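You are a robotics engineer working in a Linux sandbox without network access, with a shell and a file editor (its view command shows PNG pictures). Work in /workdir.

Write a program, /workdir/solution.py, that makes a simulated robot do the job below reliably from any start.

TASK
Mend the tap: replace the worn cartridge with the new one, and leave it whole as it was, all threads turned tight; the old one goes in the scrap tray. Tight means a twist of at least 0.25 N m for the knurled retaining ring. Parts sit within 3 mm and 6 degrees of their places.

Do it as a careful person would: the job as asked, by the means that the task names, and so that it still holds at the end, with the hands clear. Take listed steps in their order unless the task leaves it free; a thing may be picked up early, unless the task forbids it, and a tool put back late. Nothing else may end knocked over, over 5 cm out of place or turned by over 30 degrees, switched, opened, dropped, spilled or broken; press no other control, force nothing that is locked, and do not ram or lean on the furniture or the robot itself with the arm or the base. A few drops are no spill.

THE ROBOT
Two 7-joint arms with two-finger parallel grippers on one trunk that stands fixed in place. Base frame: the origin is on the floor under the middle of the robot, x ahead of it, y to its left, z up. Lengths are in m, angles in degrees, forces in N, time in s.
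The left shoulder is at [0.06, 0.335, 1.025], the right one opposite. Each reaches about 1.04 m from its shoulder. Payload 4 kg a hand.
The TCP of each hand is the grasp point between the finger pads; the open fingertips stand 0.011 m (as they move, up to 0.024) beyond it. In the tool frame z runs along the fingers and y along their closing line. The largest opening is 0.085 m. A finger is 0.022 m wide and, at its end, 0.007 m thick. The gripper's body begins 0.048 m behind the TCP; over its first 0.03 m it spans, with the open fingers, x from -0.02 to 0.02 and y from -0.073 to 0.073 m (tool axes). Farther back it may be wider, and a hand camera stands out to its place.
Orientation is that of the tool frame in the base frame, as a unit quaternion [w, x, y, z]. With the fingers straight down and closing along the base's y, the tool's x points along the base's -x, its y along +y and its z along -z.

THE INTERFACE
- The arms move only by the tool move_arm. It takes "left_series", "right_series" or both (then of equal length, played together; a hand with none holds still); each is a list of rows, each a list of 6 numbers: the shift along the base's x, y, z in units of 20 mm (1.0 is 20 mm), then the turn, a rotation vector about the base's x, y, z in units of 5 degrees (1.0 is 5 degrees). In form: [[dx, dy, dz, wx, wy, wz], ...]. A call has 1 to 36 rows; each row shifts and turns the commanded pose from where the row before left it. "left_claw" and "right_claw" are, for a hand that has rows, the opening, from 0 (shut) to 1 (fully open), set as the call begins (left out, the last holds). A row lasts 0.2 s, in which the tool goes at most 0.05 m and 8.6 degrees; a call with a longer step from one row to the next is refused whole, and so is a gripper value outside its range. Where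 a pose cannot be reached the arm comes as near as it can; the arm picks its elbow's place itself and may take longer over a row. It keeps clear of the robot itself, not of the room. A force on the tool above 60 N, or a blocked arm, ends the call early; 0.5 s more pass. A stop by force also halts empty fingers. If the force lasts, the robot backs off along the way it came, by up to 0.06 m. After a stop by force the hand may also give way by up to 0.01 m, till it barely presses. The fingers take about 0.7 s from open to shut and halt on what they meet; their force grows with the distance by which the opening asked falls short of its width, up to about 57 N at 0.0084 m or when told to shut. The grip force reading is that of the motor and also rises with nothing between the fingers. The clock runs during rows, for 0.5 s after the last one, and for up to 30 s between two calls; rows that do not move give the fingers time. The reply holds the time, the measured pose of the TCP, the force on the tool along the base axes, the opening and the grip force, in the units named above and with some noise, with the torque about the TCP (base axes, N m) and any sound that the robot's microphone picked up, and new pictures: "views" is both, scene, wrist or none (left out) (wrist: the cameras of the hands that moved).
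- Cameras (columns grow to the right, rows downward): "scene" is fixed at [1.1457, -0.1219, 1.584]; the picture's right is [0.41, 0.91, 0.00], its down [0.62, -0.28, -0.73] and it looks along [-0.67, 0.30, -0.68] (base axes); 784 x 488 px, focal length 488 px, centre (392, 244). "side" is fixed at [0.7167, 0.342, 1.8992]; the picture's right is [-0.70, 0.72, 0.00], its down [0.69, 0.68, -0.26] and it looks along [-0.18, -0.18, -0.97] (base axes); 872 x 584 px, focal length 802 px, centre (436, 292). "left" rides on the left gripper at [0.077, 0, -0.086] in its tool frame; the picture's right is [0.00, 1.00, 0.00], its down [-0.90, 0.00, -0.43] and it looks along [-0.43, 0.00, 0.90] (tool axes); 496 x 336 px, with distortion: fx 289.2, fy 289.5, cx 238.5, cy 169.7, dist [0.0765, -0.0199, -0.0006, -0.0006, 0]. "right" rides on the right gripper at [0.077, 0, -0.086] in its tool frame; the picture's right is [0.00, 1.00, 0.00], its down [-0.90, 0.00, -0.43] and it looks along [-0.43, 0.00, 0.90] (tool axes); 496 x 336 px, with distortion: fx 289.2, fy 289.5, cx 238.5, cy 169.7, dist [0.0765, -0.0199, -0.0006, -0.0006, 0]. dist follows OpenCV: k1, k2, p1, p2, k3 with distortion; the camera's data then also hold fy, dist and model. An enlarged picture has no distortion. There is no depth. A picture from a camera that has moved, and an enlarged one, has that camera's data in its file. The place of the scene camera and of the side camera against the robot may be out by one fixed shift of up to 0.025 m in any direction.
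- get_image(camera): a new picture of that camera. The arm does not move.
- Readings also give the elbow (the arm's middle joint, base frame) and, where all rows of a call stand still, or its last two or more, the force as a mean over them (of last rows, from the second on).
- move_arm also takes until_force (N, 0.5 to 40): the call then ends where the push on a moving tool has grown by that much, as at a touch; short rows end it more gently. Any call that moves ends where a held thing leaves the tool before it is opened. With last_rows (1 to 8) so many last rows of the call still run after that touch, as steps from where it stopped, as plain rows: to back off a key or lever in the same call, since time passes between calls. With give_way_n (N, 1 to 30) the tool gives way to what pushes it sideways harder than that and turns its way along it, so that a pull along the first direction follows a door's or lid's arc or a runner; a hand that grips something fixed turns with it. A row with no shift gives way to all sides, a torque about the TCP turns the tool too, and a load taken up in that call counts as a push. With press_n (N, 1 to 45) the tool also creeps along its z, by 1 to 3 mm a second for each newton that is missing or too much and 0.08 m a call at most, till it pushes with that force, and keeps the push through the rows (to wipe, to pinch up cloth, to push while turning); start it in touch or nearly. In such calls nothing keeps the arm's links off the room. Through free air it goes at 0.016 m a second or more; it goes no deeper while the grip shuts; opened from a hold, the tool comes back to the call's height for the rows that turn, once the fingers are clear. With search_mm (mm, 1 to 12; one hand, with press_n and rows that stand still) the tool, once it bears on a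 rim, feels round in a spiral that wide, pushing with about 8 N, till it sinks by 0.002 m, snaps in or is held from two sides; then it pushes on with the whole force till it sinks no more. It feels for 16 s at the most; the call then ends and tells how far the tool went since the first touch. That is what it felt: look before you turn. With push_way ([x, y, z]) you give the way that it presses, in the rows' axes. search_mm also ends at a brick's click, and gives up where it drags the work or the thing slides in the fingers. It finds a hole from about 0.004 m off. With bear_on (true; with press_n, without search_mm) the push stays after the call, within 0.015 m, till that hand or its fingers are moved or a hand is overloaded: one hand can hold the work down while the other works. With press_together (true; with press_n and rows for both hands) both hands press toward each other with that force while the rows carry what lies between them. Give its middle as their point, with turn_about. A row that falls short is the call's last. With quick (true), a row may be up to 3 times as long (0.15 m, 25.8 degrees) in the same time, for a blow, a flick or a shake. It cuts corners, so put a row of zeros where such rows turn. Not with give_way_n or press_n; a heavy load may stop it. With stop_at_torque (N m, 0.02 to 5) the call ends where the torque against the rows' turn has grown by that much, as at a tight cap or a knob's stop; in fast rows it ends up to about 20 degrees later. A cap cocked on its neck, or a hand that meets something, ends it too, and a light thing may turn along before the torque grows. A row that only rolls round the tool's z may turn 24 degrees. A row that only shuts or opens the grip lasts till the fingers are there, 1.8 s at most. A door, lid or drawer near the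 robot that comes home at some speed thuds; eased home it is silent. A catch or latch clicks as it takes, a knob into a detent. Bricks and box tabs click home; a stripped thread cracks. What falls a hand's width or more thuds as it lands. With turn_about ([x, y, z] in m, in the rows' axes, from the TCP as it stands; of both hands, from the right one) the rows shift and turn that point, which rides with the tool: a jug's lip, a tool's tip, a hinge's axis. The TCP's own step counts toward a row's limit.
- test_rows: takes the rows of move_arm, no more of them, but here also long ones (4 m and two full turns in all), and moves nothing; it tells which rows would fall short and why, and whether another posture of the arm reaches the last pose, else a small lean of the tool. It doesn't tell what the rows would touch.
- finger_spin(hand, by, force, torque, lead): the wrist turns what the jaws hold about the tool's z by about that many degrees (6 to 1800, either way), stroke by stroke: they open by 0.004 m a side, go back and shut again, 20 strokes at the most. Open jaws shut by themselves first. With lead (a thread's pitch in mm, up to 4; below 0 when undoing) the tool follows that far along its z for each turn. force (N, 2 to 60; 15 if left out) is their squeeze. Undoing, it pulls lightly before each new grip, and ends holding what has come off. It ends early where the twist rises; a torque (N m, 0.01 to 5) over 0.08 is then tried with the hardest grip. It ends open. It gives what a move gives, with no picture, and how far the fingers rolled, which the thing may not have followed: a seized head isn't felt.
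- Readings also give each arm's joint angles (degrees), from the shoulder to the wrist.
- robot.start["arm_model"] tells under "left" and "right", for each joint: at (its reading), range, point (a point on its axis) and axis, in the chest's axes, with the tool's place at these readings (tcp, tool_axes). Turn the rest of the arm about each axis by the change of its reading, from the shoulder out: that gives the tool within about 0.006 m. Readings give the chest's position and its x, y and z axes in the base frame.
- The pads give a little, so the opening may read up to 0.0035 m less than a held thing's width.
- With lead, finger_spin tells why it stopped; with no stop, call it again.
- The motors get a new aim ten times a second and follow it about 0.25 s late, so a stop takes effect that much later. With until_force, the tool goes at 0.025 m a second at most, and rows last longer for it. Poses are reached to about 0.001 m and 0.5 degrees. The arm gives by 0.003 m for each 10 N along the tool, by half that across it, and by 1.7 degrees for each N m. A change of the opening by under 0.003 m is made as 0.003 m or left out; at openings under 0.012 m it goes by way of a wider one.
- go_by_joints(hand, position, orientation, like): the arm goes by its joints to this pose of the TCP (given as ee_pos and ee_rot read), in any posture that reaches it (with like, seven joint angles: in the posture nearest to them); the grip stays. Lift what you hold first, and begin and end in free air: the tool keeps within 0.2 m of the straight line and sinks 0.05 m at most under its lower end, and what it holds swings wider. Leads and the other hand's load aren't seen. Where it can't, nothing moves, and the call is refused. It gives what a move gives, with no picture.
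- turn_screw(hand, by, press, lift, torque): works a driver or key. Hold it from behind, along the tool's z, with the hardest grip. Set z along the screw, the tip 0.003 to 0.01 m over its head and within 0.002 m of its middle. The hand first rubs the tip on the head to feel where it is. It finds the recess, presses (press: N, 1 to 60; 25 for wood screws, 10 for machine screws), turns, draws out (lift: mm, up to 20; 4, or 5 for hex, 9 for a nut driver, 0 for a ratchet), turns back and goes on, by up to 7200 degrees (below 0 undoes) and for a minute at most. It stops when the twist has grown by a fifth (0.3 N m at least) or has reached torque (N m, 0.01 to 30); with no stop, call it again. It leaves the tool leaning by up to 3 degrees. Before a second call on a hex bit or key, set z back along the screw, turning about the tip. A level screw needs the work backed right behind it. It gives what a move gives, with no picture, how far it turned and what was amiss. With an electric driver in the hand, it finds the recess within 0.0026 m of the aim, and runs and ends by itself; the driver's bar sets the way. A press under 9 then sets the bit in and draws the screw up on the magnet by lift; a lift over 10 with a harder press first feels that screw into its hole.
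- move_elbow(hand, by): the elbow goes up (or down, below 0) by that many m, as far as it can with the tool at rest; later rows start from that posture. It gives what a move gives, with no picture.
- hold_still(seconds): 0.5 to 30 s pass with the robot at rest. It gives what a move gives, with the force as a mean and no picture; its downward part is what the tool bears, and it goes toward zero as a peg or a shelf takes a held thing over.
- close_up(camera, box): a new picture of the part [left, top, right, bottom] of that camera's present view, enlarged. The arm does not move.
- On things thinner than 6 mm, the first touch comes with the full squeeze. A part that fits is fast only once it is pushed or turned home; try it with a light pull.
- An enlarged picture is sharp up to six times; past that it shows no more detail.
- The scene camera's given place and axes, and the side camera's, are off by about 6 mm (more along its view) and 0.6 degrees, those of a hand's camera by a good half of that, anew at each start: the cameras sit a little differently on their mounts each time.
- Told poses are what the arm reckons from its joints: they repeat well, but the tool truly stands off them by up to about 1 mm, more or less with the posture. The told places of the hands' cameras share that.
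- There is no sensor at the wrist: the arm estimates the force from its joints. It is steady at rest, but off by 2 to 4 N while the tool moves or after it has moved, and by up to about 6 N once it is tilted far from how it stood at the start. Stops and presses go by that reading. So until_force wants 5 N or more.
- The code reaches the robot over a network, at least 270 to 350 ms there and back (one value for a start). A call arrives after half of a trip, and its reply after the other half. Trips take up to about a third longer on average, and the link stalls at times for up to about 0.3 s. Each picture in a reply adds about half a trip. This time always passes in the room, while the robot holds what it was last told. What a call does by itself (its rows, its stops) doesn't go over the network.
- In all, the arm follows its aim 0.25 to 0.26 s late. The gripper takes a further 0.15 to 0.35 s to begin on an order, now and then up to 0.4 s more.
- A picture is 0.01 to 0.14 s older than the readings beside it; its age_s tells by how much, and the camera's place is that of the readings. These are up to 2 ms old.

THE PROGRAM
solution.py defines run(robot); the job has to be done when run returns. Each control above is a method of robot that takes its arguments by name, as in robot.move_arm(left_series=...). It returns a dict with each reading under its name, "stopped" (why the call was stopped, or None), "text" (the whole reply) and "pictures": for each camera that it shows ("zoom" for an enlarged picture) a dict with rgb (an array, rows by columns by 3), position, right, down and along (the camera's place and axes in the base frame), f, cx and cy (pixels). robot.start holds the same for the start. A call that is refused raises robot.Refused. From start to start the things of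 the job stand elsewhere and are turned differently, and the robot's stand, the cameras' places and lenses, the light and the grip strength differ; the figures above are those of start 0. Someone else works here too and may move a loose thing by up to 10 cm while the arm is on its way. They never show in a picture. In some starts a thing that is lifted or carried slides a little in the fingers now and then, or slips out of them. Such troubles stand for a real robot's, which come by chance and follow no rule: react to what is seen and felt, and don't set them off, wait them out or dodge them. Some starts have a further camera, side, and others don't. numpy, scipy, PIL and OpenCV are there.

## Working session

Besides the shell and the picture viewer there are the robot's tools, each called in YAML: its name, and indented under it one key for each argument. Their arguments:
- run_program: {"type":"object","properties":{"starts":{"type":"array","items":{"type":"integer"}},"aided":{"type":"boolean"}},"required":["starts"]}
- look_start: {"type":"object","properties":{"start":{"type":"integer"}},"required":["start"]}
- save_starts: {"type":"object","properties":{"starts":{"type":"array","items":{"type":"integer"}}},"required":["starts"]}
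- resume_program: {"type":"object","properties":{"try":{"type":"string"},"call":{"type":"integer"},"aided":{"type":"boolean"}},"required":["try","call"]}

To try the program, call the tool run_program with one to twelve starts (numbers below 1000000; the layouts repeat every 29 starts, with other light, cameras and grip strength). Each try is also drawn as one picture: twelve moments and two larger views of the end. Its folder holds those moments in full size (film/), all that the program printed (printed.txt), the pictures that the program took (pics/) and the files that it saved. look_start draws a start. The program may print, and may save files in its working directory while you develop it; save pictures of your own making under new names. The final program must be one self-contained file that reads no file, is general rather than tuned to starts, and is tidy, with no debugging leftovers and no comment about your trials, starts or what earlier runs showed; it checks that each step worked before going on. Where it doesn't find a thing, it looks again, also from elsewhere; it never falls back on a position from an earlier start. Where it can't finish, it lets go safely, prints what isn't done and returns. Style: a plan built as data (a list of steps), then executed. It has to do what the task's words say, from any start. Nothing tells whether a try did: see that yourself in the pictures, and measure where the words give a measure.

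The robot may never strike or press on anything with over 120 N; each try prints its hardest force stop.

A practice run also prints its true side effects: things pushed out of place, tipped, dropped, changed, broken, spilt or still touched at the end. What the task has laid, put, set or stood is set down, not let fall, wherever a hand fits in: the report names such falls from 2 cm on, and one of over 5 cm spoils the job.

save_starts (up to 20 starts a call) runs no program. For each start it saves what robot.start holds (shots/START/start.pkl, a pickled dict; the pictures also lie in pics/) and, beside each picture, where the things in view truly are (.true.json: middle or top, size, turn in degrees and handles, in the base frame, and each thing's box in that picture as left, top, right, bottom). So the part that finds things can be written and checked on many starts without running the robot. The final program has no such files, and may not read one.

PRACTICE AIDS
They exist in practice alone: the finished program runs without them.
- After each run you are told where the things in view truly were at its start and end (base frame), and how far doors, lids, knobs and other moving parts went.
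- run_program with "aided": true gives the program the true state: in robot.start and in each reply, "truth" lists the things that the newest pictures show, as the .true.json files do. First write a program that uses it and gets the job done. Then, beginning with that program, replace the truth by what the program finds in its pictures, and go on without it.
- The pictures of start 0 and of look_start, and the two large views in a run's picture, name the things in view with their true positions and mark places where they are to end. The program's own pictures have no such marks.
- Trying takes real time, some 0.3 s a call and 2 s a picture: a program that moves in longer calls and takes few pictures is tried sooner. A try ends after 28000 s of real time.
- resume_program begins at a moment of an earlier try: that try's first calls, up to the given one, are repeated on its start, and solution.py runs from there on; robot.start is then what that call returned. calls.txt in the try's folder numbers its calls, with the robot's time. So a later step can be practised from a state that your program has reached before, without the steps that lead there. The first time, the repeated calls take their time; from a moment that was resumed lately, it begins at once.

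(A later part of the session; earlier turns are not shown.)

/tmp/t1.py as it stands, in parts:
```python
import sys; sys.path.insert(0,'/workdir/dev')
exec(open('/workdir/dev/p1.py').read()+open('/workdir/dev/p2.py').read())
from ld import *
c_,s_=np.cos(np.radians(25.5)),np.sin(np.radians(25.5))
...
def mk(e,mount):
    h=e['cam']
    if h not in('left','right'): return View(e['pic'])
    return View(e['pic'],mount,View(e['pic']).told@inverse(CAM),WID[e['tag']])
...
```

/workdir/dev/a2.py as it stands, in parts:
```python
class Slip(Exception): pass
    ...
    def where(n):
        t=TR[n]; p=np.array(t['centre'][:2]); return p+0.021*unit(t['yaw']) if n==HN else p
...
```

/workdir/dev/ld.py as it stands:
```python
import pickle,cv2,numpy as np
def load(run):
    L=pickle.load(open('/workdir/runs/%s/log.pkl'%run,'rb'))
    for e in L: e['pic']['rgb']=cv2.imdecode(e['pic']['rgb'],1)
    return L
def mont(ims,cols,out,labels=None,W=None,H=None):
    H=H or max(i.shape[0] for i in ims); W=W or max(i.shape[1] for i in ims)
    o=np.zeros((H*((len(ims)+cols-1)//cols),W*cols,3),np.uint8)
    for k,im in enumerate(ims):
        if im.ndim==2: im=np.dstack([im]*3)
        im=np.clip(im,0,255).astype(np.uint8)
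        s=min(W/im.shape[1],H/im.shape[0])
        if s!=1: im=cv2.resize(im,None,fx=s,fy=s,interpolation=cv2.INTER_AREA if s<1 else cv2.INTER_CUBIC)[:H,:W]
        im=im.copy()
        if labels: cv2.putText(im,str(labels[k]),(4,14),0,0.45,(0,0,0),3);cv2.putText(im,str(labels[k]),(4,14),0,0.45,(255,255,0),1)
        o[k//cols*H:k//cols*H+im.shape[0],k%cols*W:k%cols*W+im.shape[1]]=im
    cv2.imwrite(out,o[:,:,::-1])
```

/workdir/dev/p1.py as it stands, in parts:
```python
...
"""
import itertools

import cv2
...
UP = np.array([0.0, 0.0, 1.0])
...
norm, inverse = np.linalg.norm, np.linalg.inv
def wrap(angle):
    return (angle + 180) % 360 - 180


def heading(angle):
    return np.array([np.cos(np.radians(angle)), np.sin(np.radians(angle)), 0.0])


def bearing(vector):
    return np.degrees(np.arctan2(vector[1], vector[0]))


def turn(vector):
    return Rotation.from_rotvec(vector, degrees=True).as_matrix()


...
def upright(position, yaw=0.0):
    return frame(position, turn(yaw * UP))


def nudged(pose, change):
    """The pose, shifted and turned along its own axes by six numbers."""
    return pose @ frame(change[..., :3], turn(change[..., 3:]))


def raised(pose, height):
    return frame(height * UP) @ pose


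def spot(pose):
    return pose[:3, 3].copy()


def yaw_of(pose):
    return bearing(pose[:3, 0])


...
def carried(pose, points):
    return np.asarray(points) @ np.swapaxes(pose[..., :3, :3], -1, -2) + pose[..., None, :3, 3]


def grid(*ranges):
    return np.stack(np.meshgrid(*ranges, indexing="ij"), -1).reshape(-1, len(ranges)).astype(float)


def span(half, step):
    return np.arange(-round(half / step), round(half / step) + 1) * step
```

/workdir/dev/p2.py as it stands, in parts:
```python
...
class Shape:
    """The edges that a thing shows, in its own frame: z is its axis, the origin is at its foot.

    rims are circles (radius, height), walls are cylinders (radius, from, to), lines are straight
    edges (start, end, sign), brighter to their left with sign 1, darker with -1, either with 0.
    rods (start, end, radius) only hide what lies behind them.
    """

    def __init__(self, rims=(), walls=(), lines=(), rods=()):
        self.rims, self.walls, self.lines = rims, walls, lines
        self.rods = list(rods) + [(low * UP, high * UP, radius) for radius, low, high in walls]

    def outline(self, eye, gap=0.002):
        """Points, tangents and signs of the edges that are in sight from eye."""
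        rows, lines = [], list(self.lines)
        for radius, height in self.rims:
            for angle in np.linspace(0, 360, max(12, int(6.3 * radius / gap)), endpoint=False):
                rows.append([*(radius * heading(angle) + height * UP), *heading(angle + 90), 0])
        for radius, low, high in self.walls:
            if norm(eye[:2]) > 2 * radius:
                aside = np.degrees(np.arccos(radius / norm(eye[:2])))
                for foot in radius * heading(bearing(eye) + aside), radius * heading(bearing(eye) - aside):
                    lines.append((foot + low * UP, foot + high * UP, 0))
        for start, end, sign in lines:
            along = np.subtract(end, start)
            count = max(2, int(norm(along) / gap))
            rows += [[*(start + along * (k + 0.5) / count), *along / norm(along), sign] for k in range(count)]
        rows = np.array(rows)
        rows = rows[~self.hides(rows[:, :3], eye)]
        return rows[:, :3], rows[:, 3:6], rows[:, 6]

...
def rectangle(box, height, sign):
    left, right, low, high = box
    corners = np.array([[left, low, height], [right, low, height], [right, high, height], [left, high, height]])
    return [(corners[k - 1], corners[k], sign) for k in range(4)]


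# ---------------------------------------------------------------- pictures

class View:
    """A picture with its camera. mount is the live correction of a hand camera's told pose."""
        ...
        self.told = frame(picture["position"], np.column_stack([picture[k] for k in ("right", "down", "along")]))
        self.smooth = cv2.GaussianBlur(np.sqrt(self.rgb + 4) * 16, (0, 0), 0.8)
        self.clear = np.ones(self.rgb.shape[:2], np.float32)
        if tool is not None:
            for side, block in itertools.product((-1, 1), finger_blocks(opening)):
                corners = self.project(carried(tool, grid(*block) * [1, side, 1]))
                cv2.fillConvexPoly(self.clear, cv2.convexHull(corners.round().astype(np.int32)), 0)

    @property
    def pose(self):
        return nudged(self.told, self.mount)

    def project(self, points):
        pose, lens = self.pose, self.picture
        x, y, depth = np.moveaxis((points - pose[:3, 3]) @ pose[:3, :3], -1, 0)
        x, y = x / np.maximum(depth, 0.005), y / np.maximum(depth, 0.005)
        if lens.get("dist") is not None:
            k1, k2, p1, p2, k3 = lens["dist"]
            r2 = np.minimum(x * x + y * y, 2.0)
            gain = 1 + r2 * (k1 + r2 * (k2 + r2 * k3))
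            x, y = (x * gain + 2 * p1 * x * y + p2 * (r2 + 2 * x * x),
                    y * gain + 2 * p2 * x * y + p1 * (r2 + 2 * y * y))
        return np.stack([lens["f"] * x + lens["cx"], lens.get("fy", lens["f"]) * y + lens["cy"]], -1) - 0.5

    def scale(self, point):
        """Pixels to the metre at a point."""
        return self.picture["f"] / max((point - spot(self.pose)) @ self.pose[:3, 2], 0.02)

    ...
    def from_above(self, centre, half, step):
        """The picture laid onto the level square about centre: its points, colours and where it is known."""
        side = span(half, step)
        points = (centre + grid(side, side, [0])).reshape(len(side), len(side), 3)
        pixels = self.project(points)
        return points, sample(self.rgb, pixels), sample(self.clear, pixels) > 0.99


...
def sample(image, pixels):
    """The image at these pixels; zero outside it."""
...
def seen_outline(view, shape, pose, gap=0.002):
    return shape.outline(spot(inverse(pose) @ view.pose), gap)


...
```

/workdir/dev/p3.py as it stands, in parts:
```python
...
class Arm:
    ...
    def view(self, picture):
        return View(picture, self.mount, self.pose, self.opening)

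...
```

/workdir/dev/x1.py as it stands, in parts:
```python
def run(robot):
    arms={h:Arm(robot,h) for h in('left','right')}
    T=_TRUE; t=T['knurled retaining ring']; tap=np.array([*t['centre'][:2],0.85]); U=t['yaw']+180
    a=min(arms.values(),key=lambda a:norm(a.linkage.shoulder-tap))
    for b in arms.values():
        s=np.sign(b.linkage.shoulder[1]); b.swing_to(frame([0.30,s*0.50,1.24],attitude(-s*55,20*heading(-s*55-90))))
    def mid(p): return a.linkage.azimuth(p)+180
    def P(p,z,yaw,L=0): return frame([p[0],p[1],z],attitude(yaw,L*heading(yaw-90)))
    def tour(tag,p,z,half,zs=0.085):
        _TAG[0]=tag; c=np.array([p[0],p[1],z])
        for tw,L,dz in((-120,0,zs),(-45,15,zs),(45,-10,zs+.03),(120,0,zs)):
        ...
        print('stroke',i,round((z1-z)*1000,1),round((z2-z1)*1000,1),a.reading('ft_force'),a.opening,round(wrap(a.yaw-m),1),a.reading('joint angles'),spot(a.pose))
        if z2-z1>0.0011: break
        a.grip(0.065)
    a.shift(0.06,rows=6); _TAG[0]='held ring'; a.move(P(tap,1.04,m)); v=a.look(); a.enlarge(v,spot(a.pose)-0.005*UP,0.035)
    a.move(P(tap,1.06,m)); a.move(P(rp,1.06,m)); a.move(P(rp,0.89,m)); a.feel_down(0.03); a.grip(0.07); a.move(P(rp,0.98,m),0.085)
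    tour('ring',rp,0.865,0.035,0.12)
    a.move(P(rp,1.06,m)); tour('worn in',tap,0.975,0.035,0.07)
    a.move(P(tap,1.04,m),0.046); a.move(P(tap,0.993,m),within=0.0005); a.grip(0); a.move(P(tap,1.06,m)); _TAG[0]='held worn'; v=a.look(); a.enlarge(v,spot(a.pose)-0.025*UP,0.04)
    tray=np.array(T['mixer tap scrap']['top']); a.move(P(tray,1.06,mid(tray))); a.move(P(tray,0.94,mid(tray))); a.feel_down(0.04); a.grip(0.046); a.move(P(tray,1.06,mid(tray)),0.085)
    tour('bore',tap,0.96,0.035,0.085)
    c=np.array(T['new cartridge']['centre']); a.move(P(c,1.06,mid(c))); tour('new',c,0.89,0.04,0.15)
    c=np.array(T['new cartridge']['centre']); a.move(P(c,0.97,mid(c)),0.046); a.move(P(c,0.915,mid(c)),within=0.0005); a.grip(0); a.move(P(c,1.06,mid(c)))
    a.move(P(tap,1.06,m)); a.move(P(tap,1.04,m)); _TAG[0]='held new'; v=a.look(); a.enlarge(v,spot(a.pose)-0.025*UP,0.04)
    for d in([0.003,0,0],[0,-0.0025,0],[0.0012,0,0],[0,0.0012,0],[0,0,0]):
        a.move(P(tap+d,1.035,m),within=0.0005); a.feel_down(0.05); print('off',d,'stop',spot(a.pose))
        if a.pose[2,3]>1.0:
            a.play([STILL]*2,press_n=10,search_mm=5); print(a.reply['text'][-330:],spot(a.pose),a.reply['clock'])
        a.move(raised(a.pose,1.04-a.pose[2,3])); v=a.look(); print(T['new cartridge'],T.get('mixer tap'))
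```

View /tmp/v/a.png

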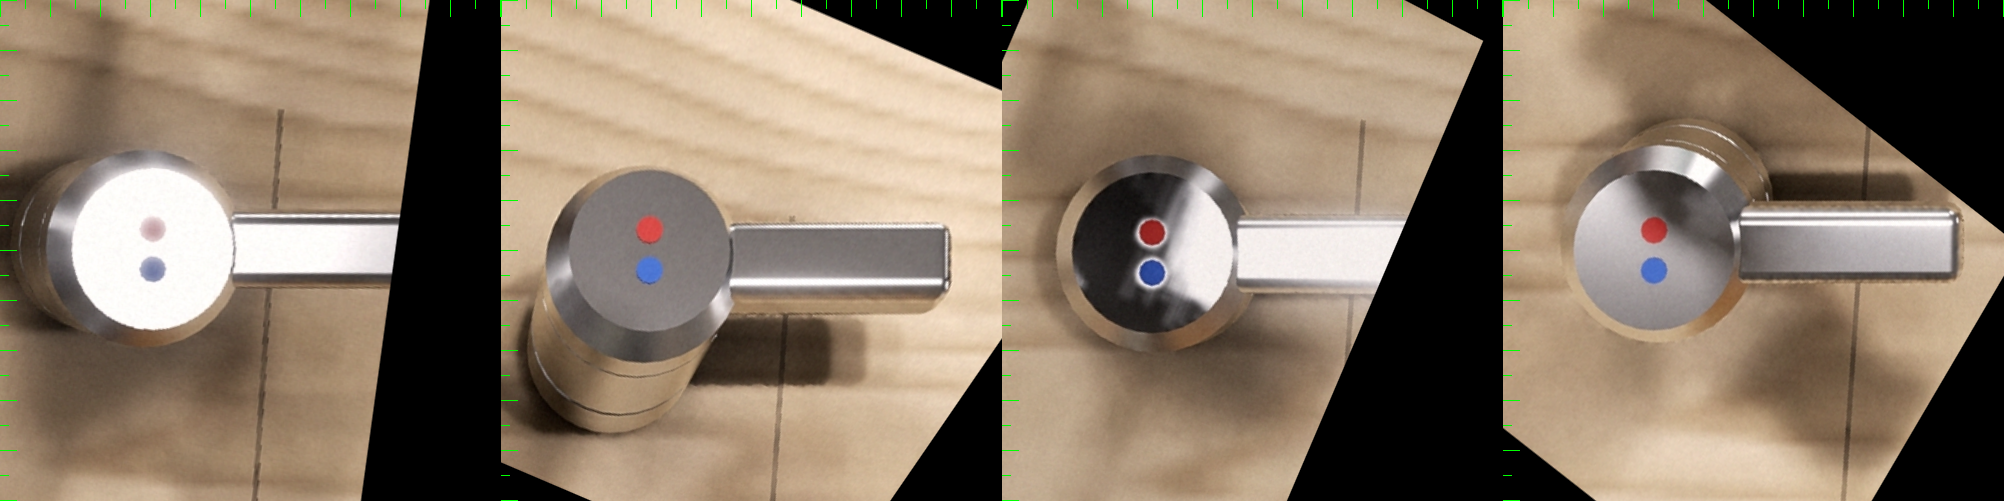

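```bash
cd /workdir; python - <<'E'
s=open('dev/p2.py').read()
s=s.replace('''    rims are circles (radius, height), walls are cylinders (radius, from, to), lines are straight
    edges (start, end, sign), brighter to their left with sign 1, darker with -1, either with 0.
    rods (start, end, radius) only hide what lies behind them.
''','''    rims are level circles (radius, height, y of the middle), walls are cylinders (radius, from, to),
    lines are straight edges (start, end, sign), brighter to their left with sign 1, darker with -1,
    either with 0. rods (start, end, radius) only take up room and hide what lies behind them.
''')
s=s.replace('''        rows, lines = [], list(self.lines)
        for radius, height in self.rims:
            for angle in np.linspace(0, 360, max(12, int(6.3 * radius / gap)), endpoint=False):
                rows.append([*(radius * heading(angle) + height * UP), *heading(angle + 90), 0])
''','''        rows, lines = [], list(self.lines)
        for radius, height, y in self.rims:
            angles = np.linspace(0, 360, max(12, int(6.3 * radius / gap)), endpoint=False)
            rows.append(np.c_[radius * heading(angles) + [0, y, height], heading(angles + 90), 0 * angles])
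''')
s=s.replace('''            count = max(2, int(norm(along) / gap))
            rows += [[*(start + along * (k + 0.5) / count), *along / norm(along), sign] for k in range(count)]
        rows = np.array(rows)
''','''            count = max(2, int(norm(along) / gap))
            points = start + np.outer(np.arange(0.5, count) / count, along)
            rows.append(np.c_[points, np.tile([*along / norm(along), sign], (count, 1))])
        rows = np.concatenate(rows)
''')
s=s.replace('''# ---------------------------------------------------------------- pictures
''','''@dataclass(frozen=True, eq=False)
class Part:
    """A part of the tap. Heights on the tap are those of the part's foot over the bench."""
    name: str
    shape: Shape
    width: float  # between the fingers
    tips: float  # how high over its foot the fingertips take it
    seat: float  # on the tap, when home
    proud: float  # how much higher it may rest when it is only set on
    free: float  # on the tap, where it hangs clear of all that is under it


def cartridge_shape():
    return Shape(rims=[(0.0175, 0.003, 0), (0.0175, 0.007, 0), (0.0175, 0.035, 0), (0.0121, 0.043, 0),
                       (0.0121, 0.048, 0), (0.0121, 0.0522, 0), (0.0034, 0.0705, 0)],
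                 walls=[(0.0175, 0, 0.035), (0.0121, 0.035, 0.0522), (0.0046, 0.053, 0.069)])


HUB = Shape(rims=[(0.0161, 0.034, 0), (0.0201, 0.0299, 0)], walls=[(0.0201, 0, 0.0299)])
HANDLE = Part("handle", Shape(
    rims=HUB.rims + [(0.0026, 0.0341, -0.004), (0.0026, 0.0341, 0.004), (0.0202, 0.0003, 0)], walls=HUB.walls,
    lines=[((0.021, y, 0.0325), (0.058, y, 0.0325), 0) for y in (-0.0065, 0.0065)]
    + [((0.0605, -0.005, 0.0325), (0.0605, 0.005, 0.0325), 0)],
    rods=[((0.017, 0, 0.026), (0.060, 0, 0.026), 0.0075)]), 0.0392, 0.004, 0.124, 0.004, 0.159)
RING = Part("ring", Shape(rims=[(0.0251, 0.0195, 0), (0.0127, 0.0195, 0), (0.0254, 0, 0)], walls=[(0.0253, 0, 0.018)]),
            0.0495, 0.0025, 0.102, 0.007, 0.159)
WORN = Part("worn cartridge", cartridge_shape(), 0.024, 0.040, 0.078, 0.004, 0.130)
NEW = Part("new cartridge", cartridge_shape(), 0.024, 0.040, 0.078, 0.004, 0.130)
PITCH = 0.0015

# The tap's x axis is its spout; it stands on a dark plate that bears a white label.
PLATE, LABEL, PLATE_TOP = (-0.0855, 0.0855, -0.0553, 0.0855), (-0.0757, 0.0757, 0.0321, 0.0809), 0.012
TAP_RODS = [((0, 0, 0), (0, 0, 0.122), 0.026), ((0.02, 0, 0.075), (0.187, 0, 0.113), 0.014)]
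TAP = Shape(lines=rectangle(LABEL, PLATE_TOP, 1) + rectangle(PLATE, 0.0095, -1),
            rods=TAP_RODS + [((0, 0, 0.1), (0, 0, 0.154), 0.02), ((0.02, 0, 0.151), (0.064, 0, 0.151), 0.01)])
WHOLE_TAP = Shape(rims=[(radius, HANDLE.seat + height, y) for radius, height, y in HANDLE.shape.rims[:4]],
                  lines=TAP.lines, rods=TAP.rods)
TRAY, TRAY_FLOOR, TRAY_TOP = (-0.06, 0.06, -0.05, 0.05), 0.004, 0.028


# ---------------------------------------------------------------- pictures
''')
s=s.replace('''    @property
    def pose(self):
        return nudged(self.told, self.mount)
''','''    @property
    def pose(self):
        return nudged(self.told, self.mount)

    @functools.cached_property
    def grain(self):
        """The direction of the edge at each pixel, as a vector of twice its angle, short where it is faint."""
        soft = cv2.GaussianBlur(self.smooth, (0, 0), 0.7)
        across, down = (cv2.Sobel(soft, cv2.CV_32F, *order) / 8 for order in ((1, 0), (0, 1)))
        xx, yy, xy = (across * across).mean(2), (down * down).mean(2), (across * down).mean(2)
        return np.dstack([xx - yy, 2 * xy]) * (self.clear / (xx + yy + 12))[..., None]
''')
s+='''

def best_of(view, shape, poses):
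    """Of poses that lie close together, the one whose outline runs best along the edges, with its score."""
    points, tangents, _ = seen_outline(view, shape, poses[len(poses) // 2], 0.003)
    pixels, normals = view.normals(carried(poses, points), tangents @ np.swapaxes(poses[:, :3, :3], 1, 2))
    x, y = np.moveaxis(normals, -1, 0)
    agreement = (sample(view.grain, pixels) * np.stack([x * x - y * y, 2 * x * y], -1)).sum((1, 2))
    scores = agreement / np.maximum(sample(view.clear, pixels).sum(1), 0.8 * len(points))
    return scores.max(), poses[scores.argmax()]


def brightness(rgb):
    return np.sqrt(rgb.mean(-1))


def redness(rgb):
    return (rgb[..., 0] > 1.7 * rgb[..., 1:].max(-1) + 8).astype(np.float32)


def blueness(rgb):
    return (rgb[..., 2] > np.maximum(1.5 * rgb[..., 0], 1.2 * rgb[..., 1]) + 6).astype(np.float32)


def widened(box, margin):
    return np.add(box, [-margin, margin, -margin, margin])


def inside(points, box):
    x, y = points[..., 0], points[..., 1]
    return (x > box[0]) & (x < box[1]) & (y > box[2]) & (y < box[3])


# How a thing looks from above: what to measure, at which height, boxes with their values, and the yaws to try.
TAP_PATTERN = (brightness, PLATE_TOP, [(widened(PLATE, 0.022), 0.85), (PLATE, 0), (LABEL, 0.9)], range(0, 360, 9))
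TRAY_PATTERN = (redness, 0.02, [(widened(TRAY, 0.03), 0), (widened(TRAY, 0.003), 1)], range(0, 180, 12))
NEW_PATTERN = (blueness, 0.03, [((-0.05, 0.05, -0.05, 0.05), 0), ((-0.025, 0.025, -0.017, 0.017), 1)], range(0, 180, 45))


def match_pattern(view, pattern, centre, half, step=0.004):
    """The score and the pose at which a pattern fits best, on the bench within half of centre."""
    measure, height, boxes, yaws = pattern
    side = span(norm(np.abs(boxes[0][0]).reshape(2, 2).max(1)), step)
    points, rgb, known = view.from_above(centre + height * UP, half + side[-1], step)
    if known.sum() < len(side) ** 2 / 4:
        return 0.0, upright(centre)
    image = np.where(known, measure(rgb), np.median(measure(rgb)[known])).astype(np.float32)
    image[::2, ::2] += 0.02
    margin, best = len(side) // 2, (0.0, upright(centre))
    for yaw in yaws:
        local = (grid(side, side, [0]) @ turn(yaw * UP)).reshape(len(side), len(side), 3)
        template, mask = np.zeros(local.shape[:2], np.float32), inside(local, boxes[0][0]).astype(np.float32)
        for box, value in boxes:
            template[inside(local, box)] = value
        template = (template - template[mask > 0].mean()) * mask
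        product, total, squares = (cv2.matchTemplate(a, b, cv2.TM_CCORR) for a, b in
                                   ((image, template), (image, mask), (image * image, mask)))
        scores = product / norm(template) / np.sqrt(np.maximum(squares - total ** 2 / mask.sum(), 0.01 * mask.sum()))
        row, column = np.unravel_index(scores.argmax(), scores.shape)
        if scores.max() > best[0]:
            best = float(scores.max()), upright(points[row + margin, column + margin] - height * UP, yaw)
    return best
'''
s=s.replace("    image[::2, ::2] += 0.02\n","")
open('dev/p2.py','w').write(s)
s=open('dev/p1.py').read()
s=s.replace("import itertools\n","import functools\nimport itertools\nfrom dataclasses import dataclass\n")
s=s.replace("    return np.array([np.cos(np.radians(angle)), np.sin(np.radians(angle)), 0.0])","    angle = np.radians(angle)\n    return np.stack([np.cos(angle), np.sin(angle), 0 * angle], -1)")
open('dev/p1.py','w').write(s)
E
cat > /tmp/t8.py <<'E'
exec(open('/tmp/t1.py').read())
import glob,json,time
def tt(s):
    T={}
    for f in glob.glob('/workdir/shots/%d/pics/*.true.json'%s):
        j=json.load(open(f)); j=j if isinstance(j,list) else j.get('things',j)
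        for t in j: T[t['name']]=t
    return T
def rep(v,T):
    t=T['knurled retaining ring']; sc,p=match_pattern(v,TAP_PATTERN,np.array([0.55,0,0.85]),0.5)
    e=norm(spot(p)[:2]-t['centre'][:2]); return '%.2f%s'%(sc,'ok' if e<0.04 and abs(wrap(yaw_of(p)-t['yaw']-180))<12 else 'XX')
t0=time.time()
for s in range(20):
    S=pickle.load(open('/workdir/shots/%d/start.pkl'%s,'rb')); T=tt(s)
    print(s,[(c,rep(View(S['pictures'][c]),T)) for c in('scene','side')])
print(time.time()-t0)
for run in ['015_start2','016_start0','016_start3','016_start7','016_start9']:
    L=load(run); T={}
    for e in L[:11][::-1]: T.update(e['truth'])
    t=T['knurled retaining ring']; c=np.array([*t['centre'][:2],.85])
    print(run,[(e['cam'],rep(mk(e,np.zeros(6)),T)) for e in L if e['tag'] in('survey','calib')])
    for pat,tp in((TRAY_PATTERN,T['mixer tap scrap']['top']),(NEW_PATTERN,T['new cartridge']['centre'])):
        o=[]
        for e in L:
            if e['tag'] in('survey','calib'):
                sc,p=match_pattern(mk(e,np.zeros(6)),pat,c,0.45); o.append('%.2f/%.0f'%(sc,1000*norm(spot(p)[:2]-tp[:2])))
        print('    ',o)
E
python /tmp/t8.py
```

```text
0 [('scene', '0.69ok'), ('side', '0.58XX')]
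1 [('scene', '0.69XX'), ('side', '0.70XX')]
2 [('scene', '0.67XX'), ('side', '0.68XX')]
3 [('scene', '0.68ok'), ('side', '0.64XX')]
4 [('scene', '0.64XX'), ('side', '0.58XX')]
5 [('scene', '0.66XX'), ('side', '0.61XX')]
6 [('scene', '0.70XX'), ('side', '0.61XX')]
7 [('scene', '0.63ok'), ('side', '0.58XX')]
8 [('scene', '0.66ok'), ('side', '0.63XX')]
9 [('scene', '0.71XX'), ('side', '0.61XX')]
10 [('scene', '0.70XX'), ('side', '0.63XX')]
11 [('scene', '0.72XX'), ('side', '0.74XX')]
12 [('scene', '0.67ok'), ('side', '0.65XX')]
13 [('scene', '0.68XX'), ('side', '0.68XX')]
14 [('scene', '0.65ok'), ('side', '0.64XX')]
15 [('scene', '0.67XX'), ('side', '0.64XX')]
16 [('scene', '0.65XX'), ('side', '0.60XX')]
17 [('scene', '0.74ok'), ('side', '0.68XX')]
18 [('scene', '0.62XX'), ('side', '0.63XX')]
19 [('scene', '0.72XX'), ('side', '0.66XX')]
6.14680552482605
015_start2 [('scene', '0.64ok'), ('left', '0.65XX'), ('right', '0.74ok'), ('right', '0.67XX'), ('right', '0.66ok'), ('right', '0.66XX'), ('right', '0.62XX')]
     ['0.94/8', '0.49/634', '0.92/10', '0.18/353', '0.23/83', '0.70/8', '0.77/13']
     ['0.77/778', '0.76/761', '0.71/6', '0.76/10', '0.77/8', '0.70/12', '0.65/10']
016_start0 [('scene', '0.70ok'), ('left', '0.72XX'), ('right', '0.67XX'), ('left', '0.67ok'), ('left', '0.64ok'), ('left', '0.60XX'), ('left', '0.64XX')]
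     ['0.90/16', '0.64/23', '0.86/11', '0.35/36', '0.31/253', '0.18/285', '0.71/8']
     ['0.72/17', '0.72/6', '0.70/20', '0.74/308', '0.14/284', '0.78/6', '0.73/6']
016_start3 [('scene', '0.68ok'), ('left', '0.62XX'), ('right', '0.65XX'), ('left', '0.62XX'), ('left', '0.63ok'), ('left', '0.68XX'), ('left', '0.61XX')]
     ['0.91/9', '0.83/23', '0.86/9', '0.29/218', '0.24/237', '0.83/3', '0.85/11']
     ['0.76/700', '0.71/8', '0.69/6', '0.00/163', '0.42/11', '0.74/8', '0.71/313']
016_start7 [('scene', '0.63ok'), ('left', '0.60XX'), ('right', '0.66XX'), ('left', '0.62ok'), ('left', '0.54XX'), ('left', '0.67XX'), ('left', '0.63ok')]
     ['0.86/33', '0.78/4', '0.82/10', '0.26/274', '0.21/289', '0.73/4', '0.56/19']
     ['0.71/37', '0.65/10', '0.66/8', '0.00/163', '0.07/218', '0.74/2', '0.63/4']
016_start9 [('scene', '0.71XX'), ('left', '0.71XX'), ('right', '0.65XX'), ('right', '0.63XX'), ('right', '0.65ok'), ('right', '0.71XX'), ('right', '0.57ok')]
     ['0.91/6', '0.80/56', '0.92/12', '0.31/264', '0.26/264', '0.76/12', '0.91/3']
     ['0.79/8', '0.63/22', '0.67/4', '0.03/197', '0.14/196', '0.72/6', '0.75/7']
```

```bash
cd /workdir; python - <<'E'
s=open('dev/p2.py').read()
a=s.index('def brightness(rgb)')
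s=s[:a]+'''def match_tap(view, centre, half, step=0.003):
    """The score and the pose at which plate and label fit best, on the bench within half of centre."""
    margin = round(0.125 / step)
    points, rgb, known = view.from_above(centre + PLATE_TOP * UP, half + margin * step, step)
    level = cv2.GaussianBlur(np.log(rgb[..., 0] + 10), (0, 0), 0.9)
    slope = np.dstack(np.gradient(level)) * cv2.erode(known.astype(np.float32), np.ones((5, 5)))[..., None]
    slope /= norm(slope, axis=2, keepdims=True) + 0.05
    edges, tangents, signs = Shape(lines=TAP.lines).outline(UP)
    best = -1.0, upright(centre)
    for yaw in range(0, 360, 5):
        template = np.zeros((2 * margin + 1, 2 * margin + 1, 2), np.float32)
        cells = np.round(edges @ turn(yaw * UP).T / step).astype(int) + margin
        np.add.at(template, (cells[:, 0], cells[:, 1]), (signs[:, None] * tangents @ turn((yaw + 90) * UP).T)[:, :2])
        scores = cv2.matchTemplate(slope, template, cv2.TM_CCORR) / len(edges)
        row, column = np.unravel_index(scores.argmax(), scores.shape)
        if scores.max() > best[0]:
            best = float(scores.max()), upright(points[row + margin, column + margin] - PLATE_TOP * UP, yaw)
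    return best


def is_red(rgb):
    return rgb[..., 0] > 1.7 * rgb[..., 1:].max(-1) + 8


def is_blue(rgb):
    return rgb[..., 2] > np.maximum(1.5 * rgb[..., 0], 1.2 * rgb[..., 1]) + 6


def patches(view, colour, centre, half, shorter, longer, step=0.002):
    """Poses of the patches of a colour, level with centre, whose sides lie within the given ranges."""
    points, rgb, known = view.from_above(centre, half, step)
    mask = cv2.morphologyEx((colour(rgb) & known).astype(np.uint8), cv2.MORPH_CLOSE, np.ones((4, 4)))
    mask = cv2.morphologyEx(mask, cv2.MORPH_OPEN, np.ones((5, 5)))
    found = []
    for contour in cv2.findContours(mask, cv2.RETR_EXTERNAL, cv2.CHAIN_APPROX_SIMPLE)[0]:
        corners = points[0, 0] + step * np.c_[cv2.boxPoints(cv2.minAreaRect(contour))[:, ::-1], np.zeros(4)]
        short, long = sorted([corners[1] - corners[0], corners[2] - corners[1]], key=norm)
        if (shorter[0] < norm(short) < shorter[1] and longer[0] < norm(long) < longer[1]
                and cv2.contourArea(contour) * step ** 2 > 0.55 * norm(short) * norm(long)):
            found.append(upright(corners.mean(0), bearing(long)))
    return sorted(found, key=lambda pose: norm(spot(pose) - centre))


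def tray_patches(view, ground, half):
    return [raised(pose, -0.02) for pose in patches(view, is_red, ground + 0.02 * UP, half, (0.088, 0.135), (0.108, 0.16))]


def blue_patches(view, ground, half):
    return [raised(pose, -0.028) for pose in patches(view, is_blue, ground + 0.028 * UP, half, (0.02, 0.05), (0.025, 0.1))]
'''
open('dev/p2.py','w').write(s)
s=open('/tmp/t8.py').read()
s=s.replace("match_pattern(v,TAP_PATTERN,","match_tap(v,").replace("(TRAY_PATTERN,","(tray_patches,").replace("(NEW_PATTERN,","(blue_patches,")
s=s.replace("sc,p=match_pattern(mk(e,np.zeros(6)),pat,c,0.45); o.append('%.2f/%.0f'%(sc,1000*norm(spot(p)[:2]-tp[:2])))","o.append([round(1000*norm(spot(p)[:2]-tp[:2])) for p in pat(mk(e,np.zeros(6)),c,0.45)])")
s=s.replace("    print(s,[(c,rep(View(S['pictures'][c]),T)) for c in('scene','side')])","    print(s,[rep(View(S['pictures'][c]),T) for c in('scene','side')],end='; ')")
open('/tmp/t8.py','w').write(s)
E
python /tmp/t8.py
```

```text
0 ['0.66ok', '0.64ok']; 1 ['0.31XX', '0.64ok']; 2 ['0.46ok', '0.72ok']; 3 ['0.47ok', '0.66ok']; 4 ['0.43XX', '0.64ok']; 5 ['0.42XX', '0.45ok']; 6 ['0.53ok', '0.64ok']; 7 ['0.51ok', '0.72ok']; 8 ['0.50ok', '0.68ok']; 9 ['0.42ok', '0.64ok']; 10 ['0.53ok', '0.59ok']; 11 ['0.39ok', '0.63ok']; 12 ['0.68ok', '0.70ok']; 13 ['0.68ok', '0.63ok']; 14 ['0.74ok', '0.68ok']; 15 ['0.48ok', '0.68ok']; 16 ['0.41XX', '0.66ok']; 17 ['0.61ok', '0.62ok']; 18 ['0.46ok', '0.52ok']; 19 ['0.47ok', '0.69ok']; 23.35649275779724
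015_start2 [('scene', '0.47ok'), ('left', '0.54ok'), ('right', '0.54ok'), ('right', '0.59ok'), ('right', '0.52ok'), ('right', '0.64ok'), ('right', '0.56ok')]
     [[11], [], [6], [], [], [11], [8]]
     [[9], [], [6, 291], [9], [9], [11], [15]]
016_start0 [('scene', '0.66ok'), ('left', '0.56ok'), ('right', '0.47ok'), ('left', '0.60ok'), ('left', '0.59ok'), ('left', '0.58ok'), ('left', '0.53ok')]
     [[16, 548], [], [7], [], [], [], [6]]
     [[15], [1], [11], [305], [], [5], [6]]
016_start3 [('scene', '0.46ok'), ('left', '0.52ok'), ('right', '0.37XX'), ('left', '0.64ok'), ('left', '0.53ok'), ('left', '0.45ok'), ('left', '0.56ok')]
     [[11], [18], [7], [], [], [5], [6]]
     [[10, 299, 699], [11], [2], [], [], [3], [11]]
016_start7 [('scene', '0.52ok'), ('left', '0.59ok'), ('right', '0.41ok'), ('left', '0.69ok'), ('left', '0.60ok'), ('left', '0.59ok'), ('left', '0.61ok')]
     [[33, 430], [5], [11], [], [], [7], []]
     [[31, 374, 396], [4], [5, 717], [], [], [7], [7]]
016_start9 [('scene', '0.42ok'), ('left', '0.50ok'), ('right', '0.42ok'), ('right', '0.63ok'), ('right', '0.55ok'), ('right', '0.46ok'), ('right', '0.54ok')]
     [[7, 612], [], [7], [], [], [9], [6]]
     [[8, 223, 272], [11], [9], [], [], [3], [5, 225, 248]]
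```

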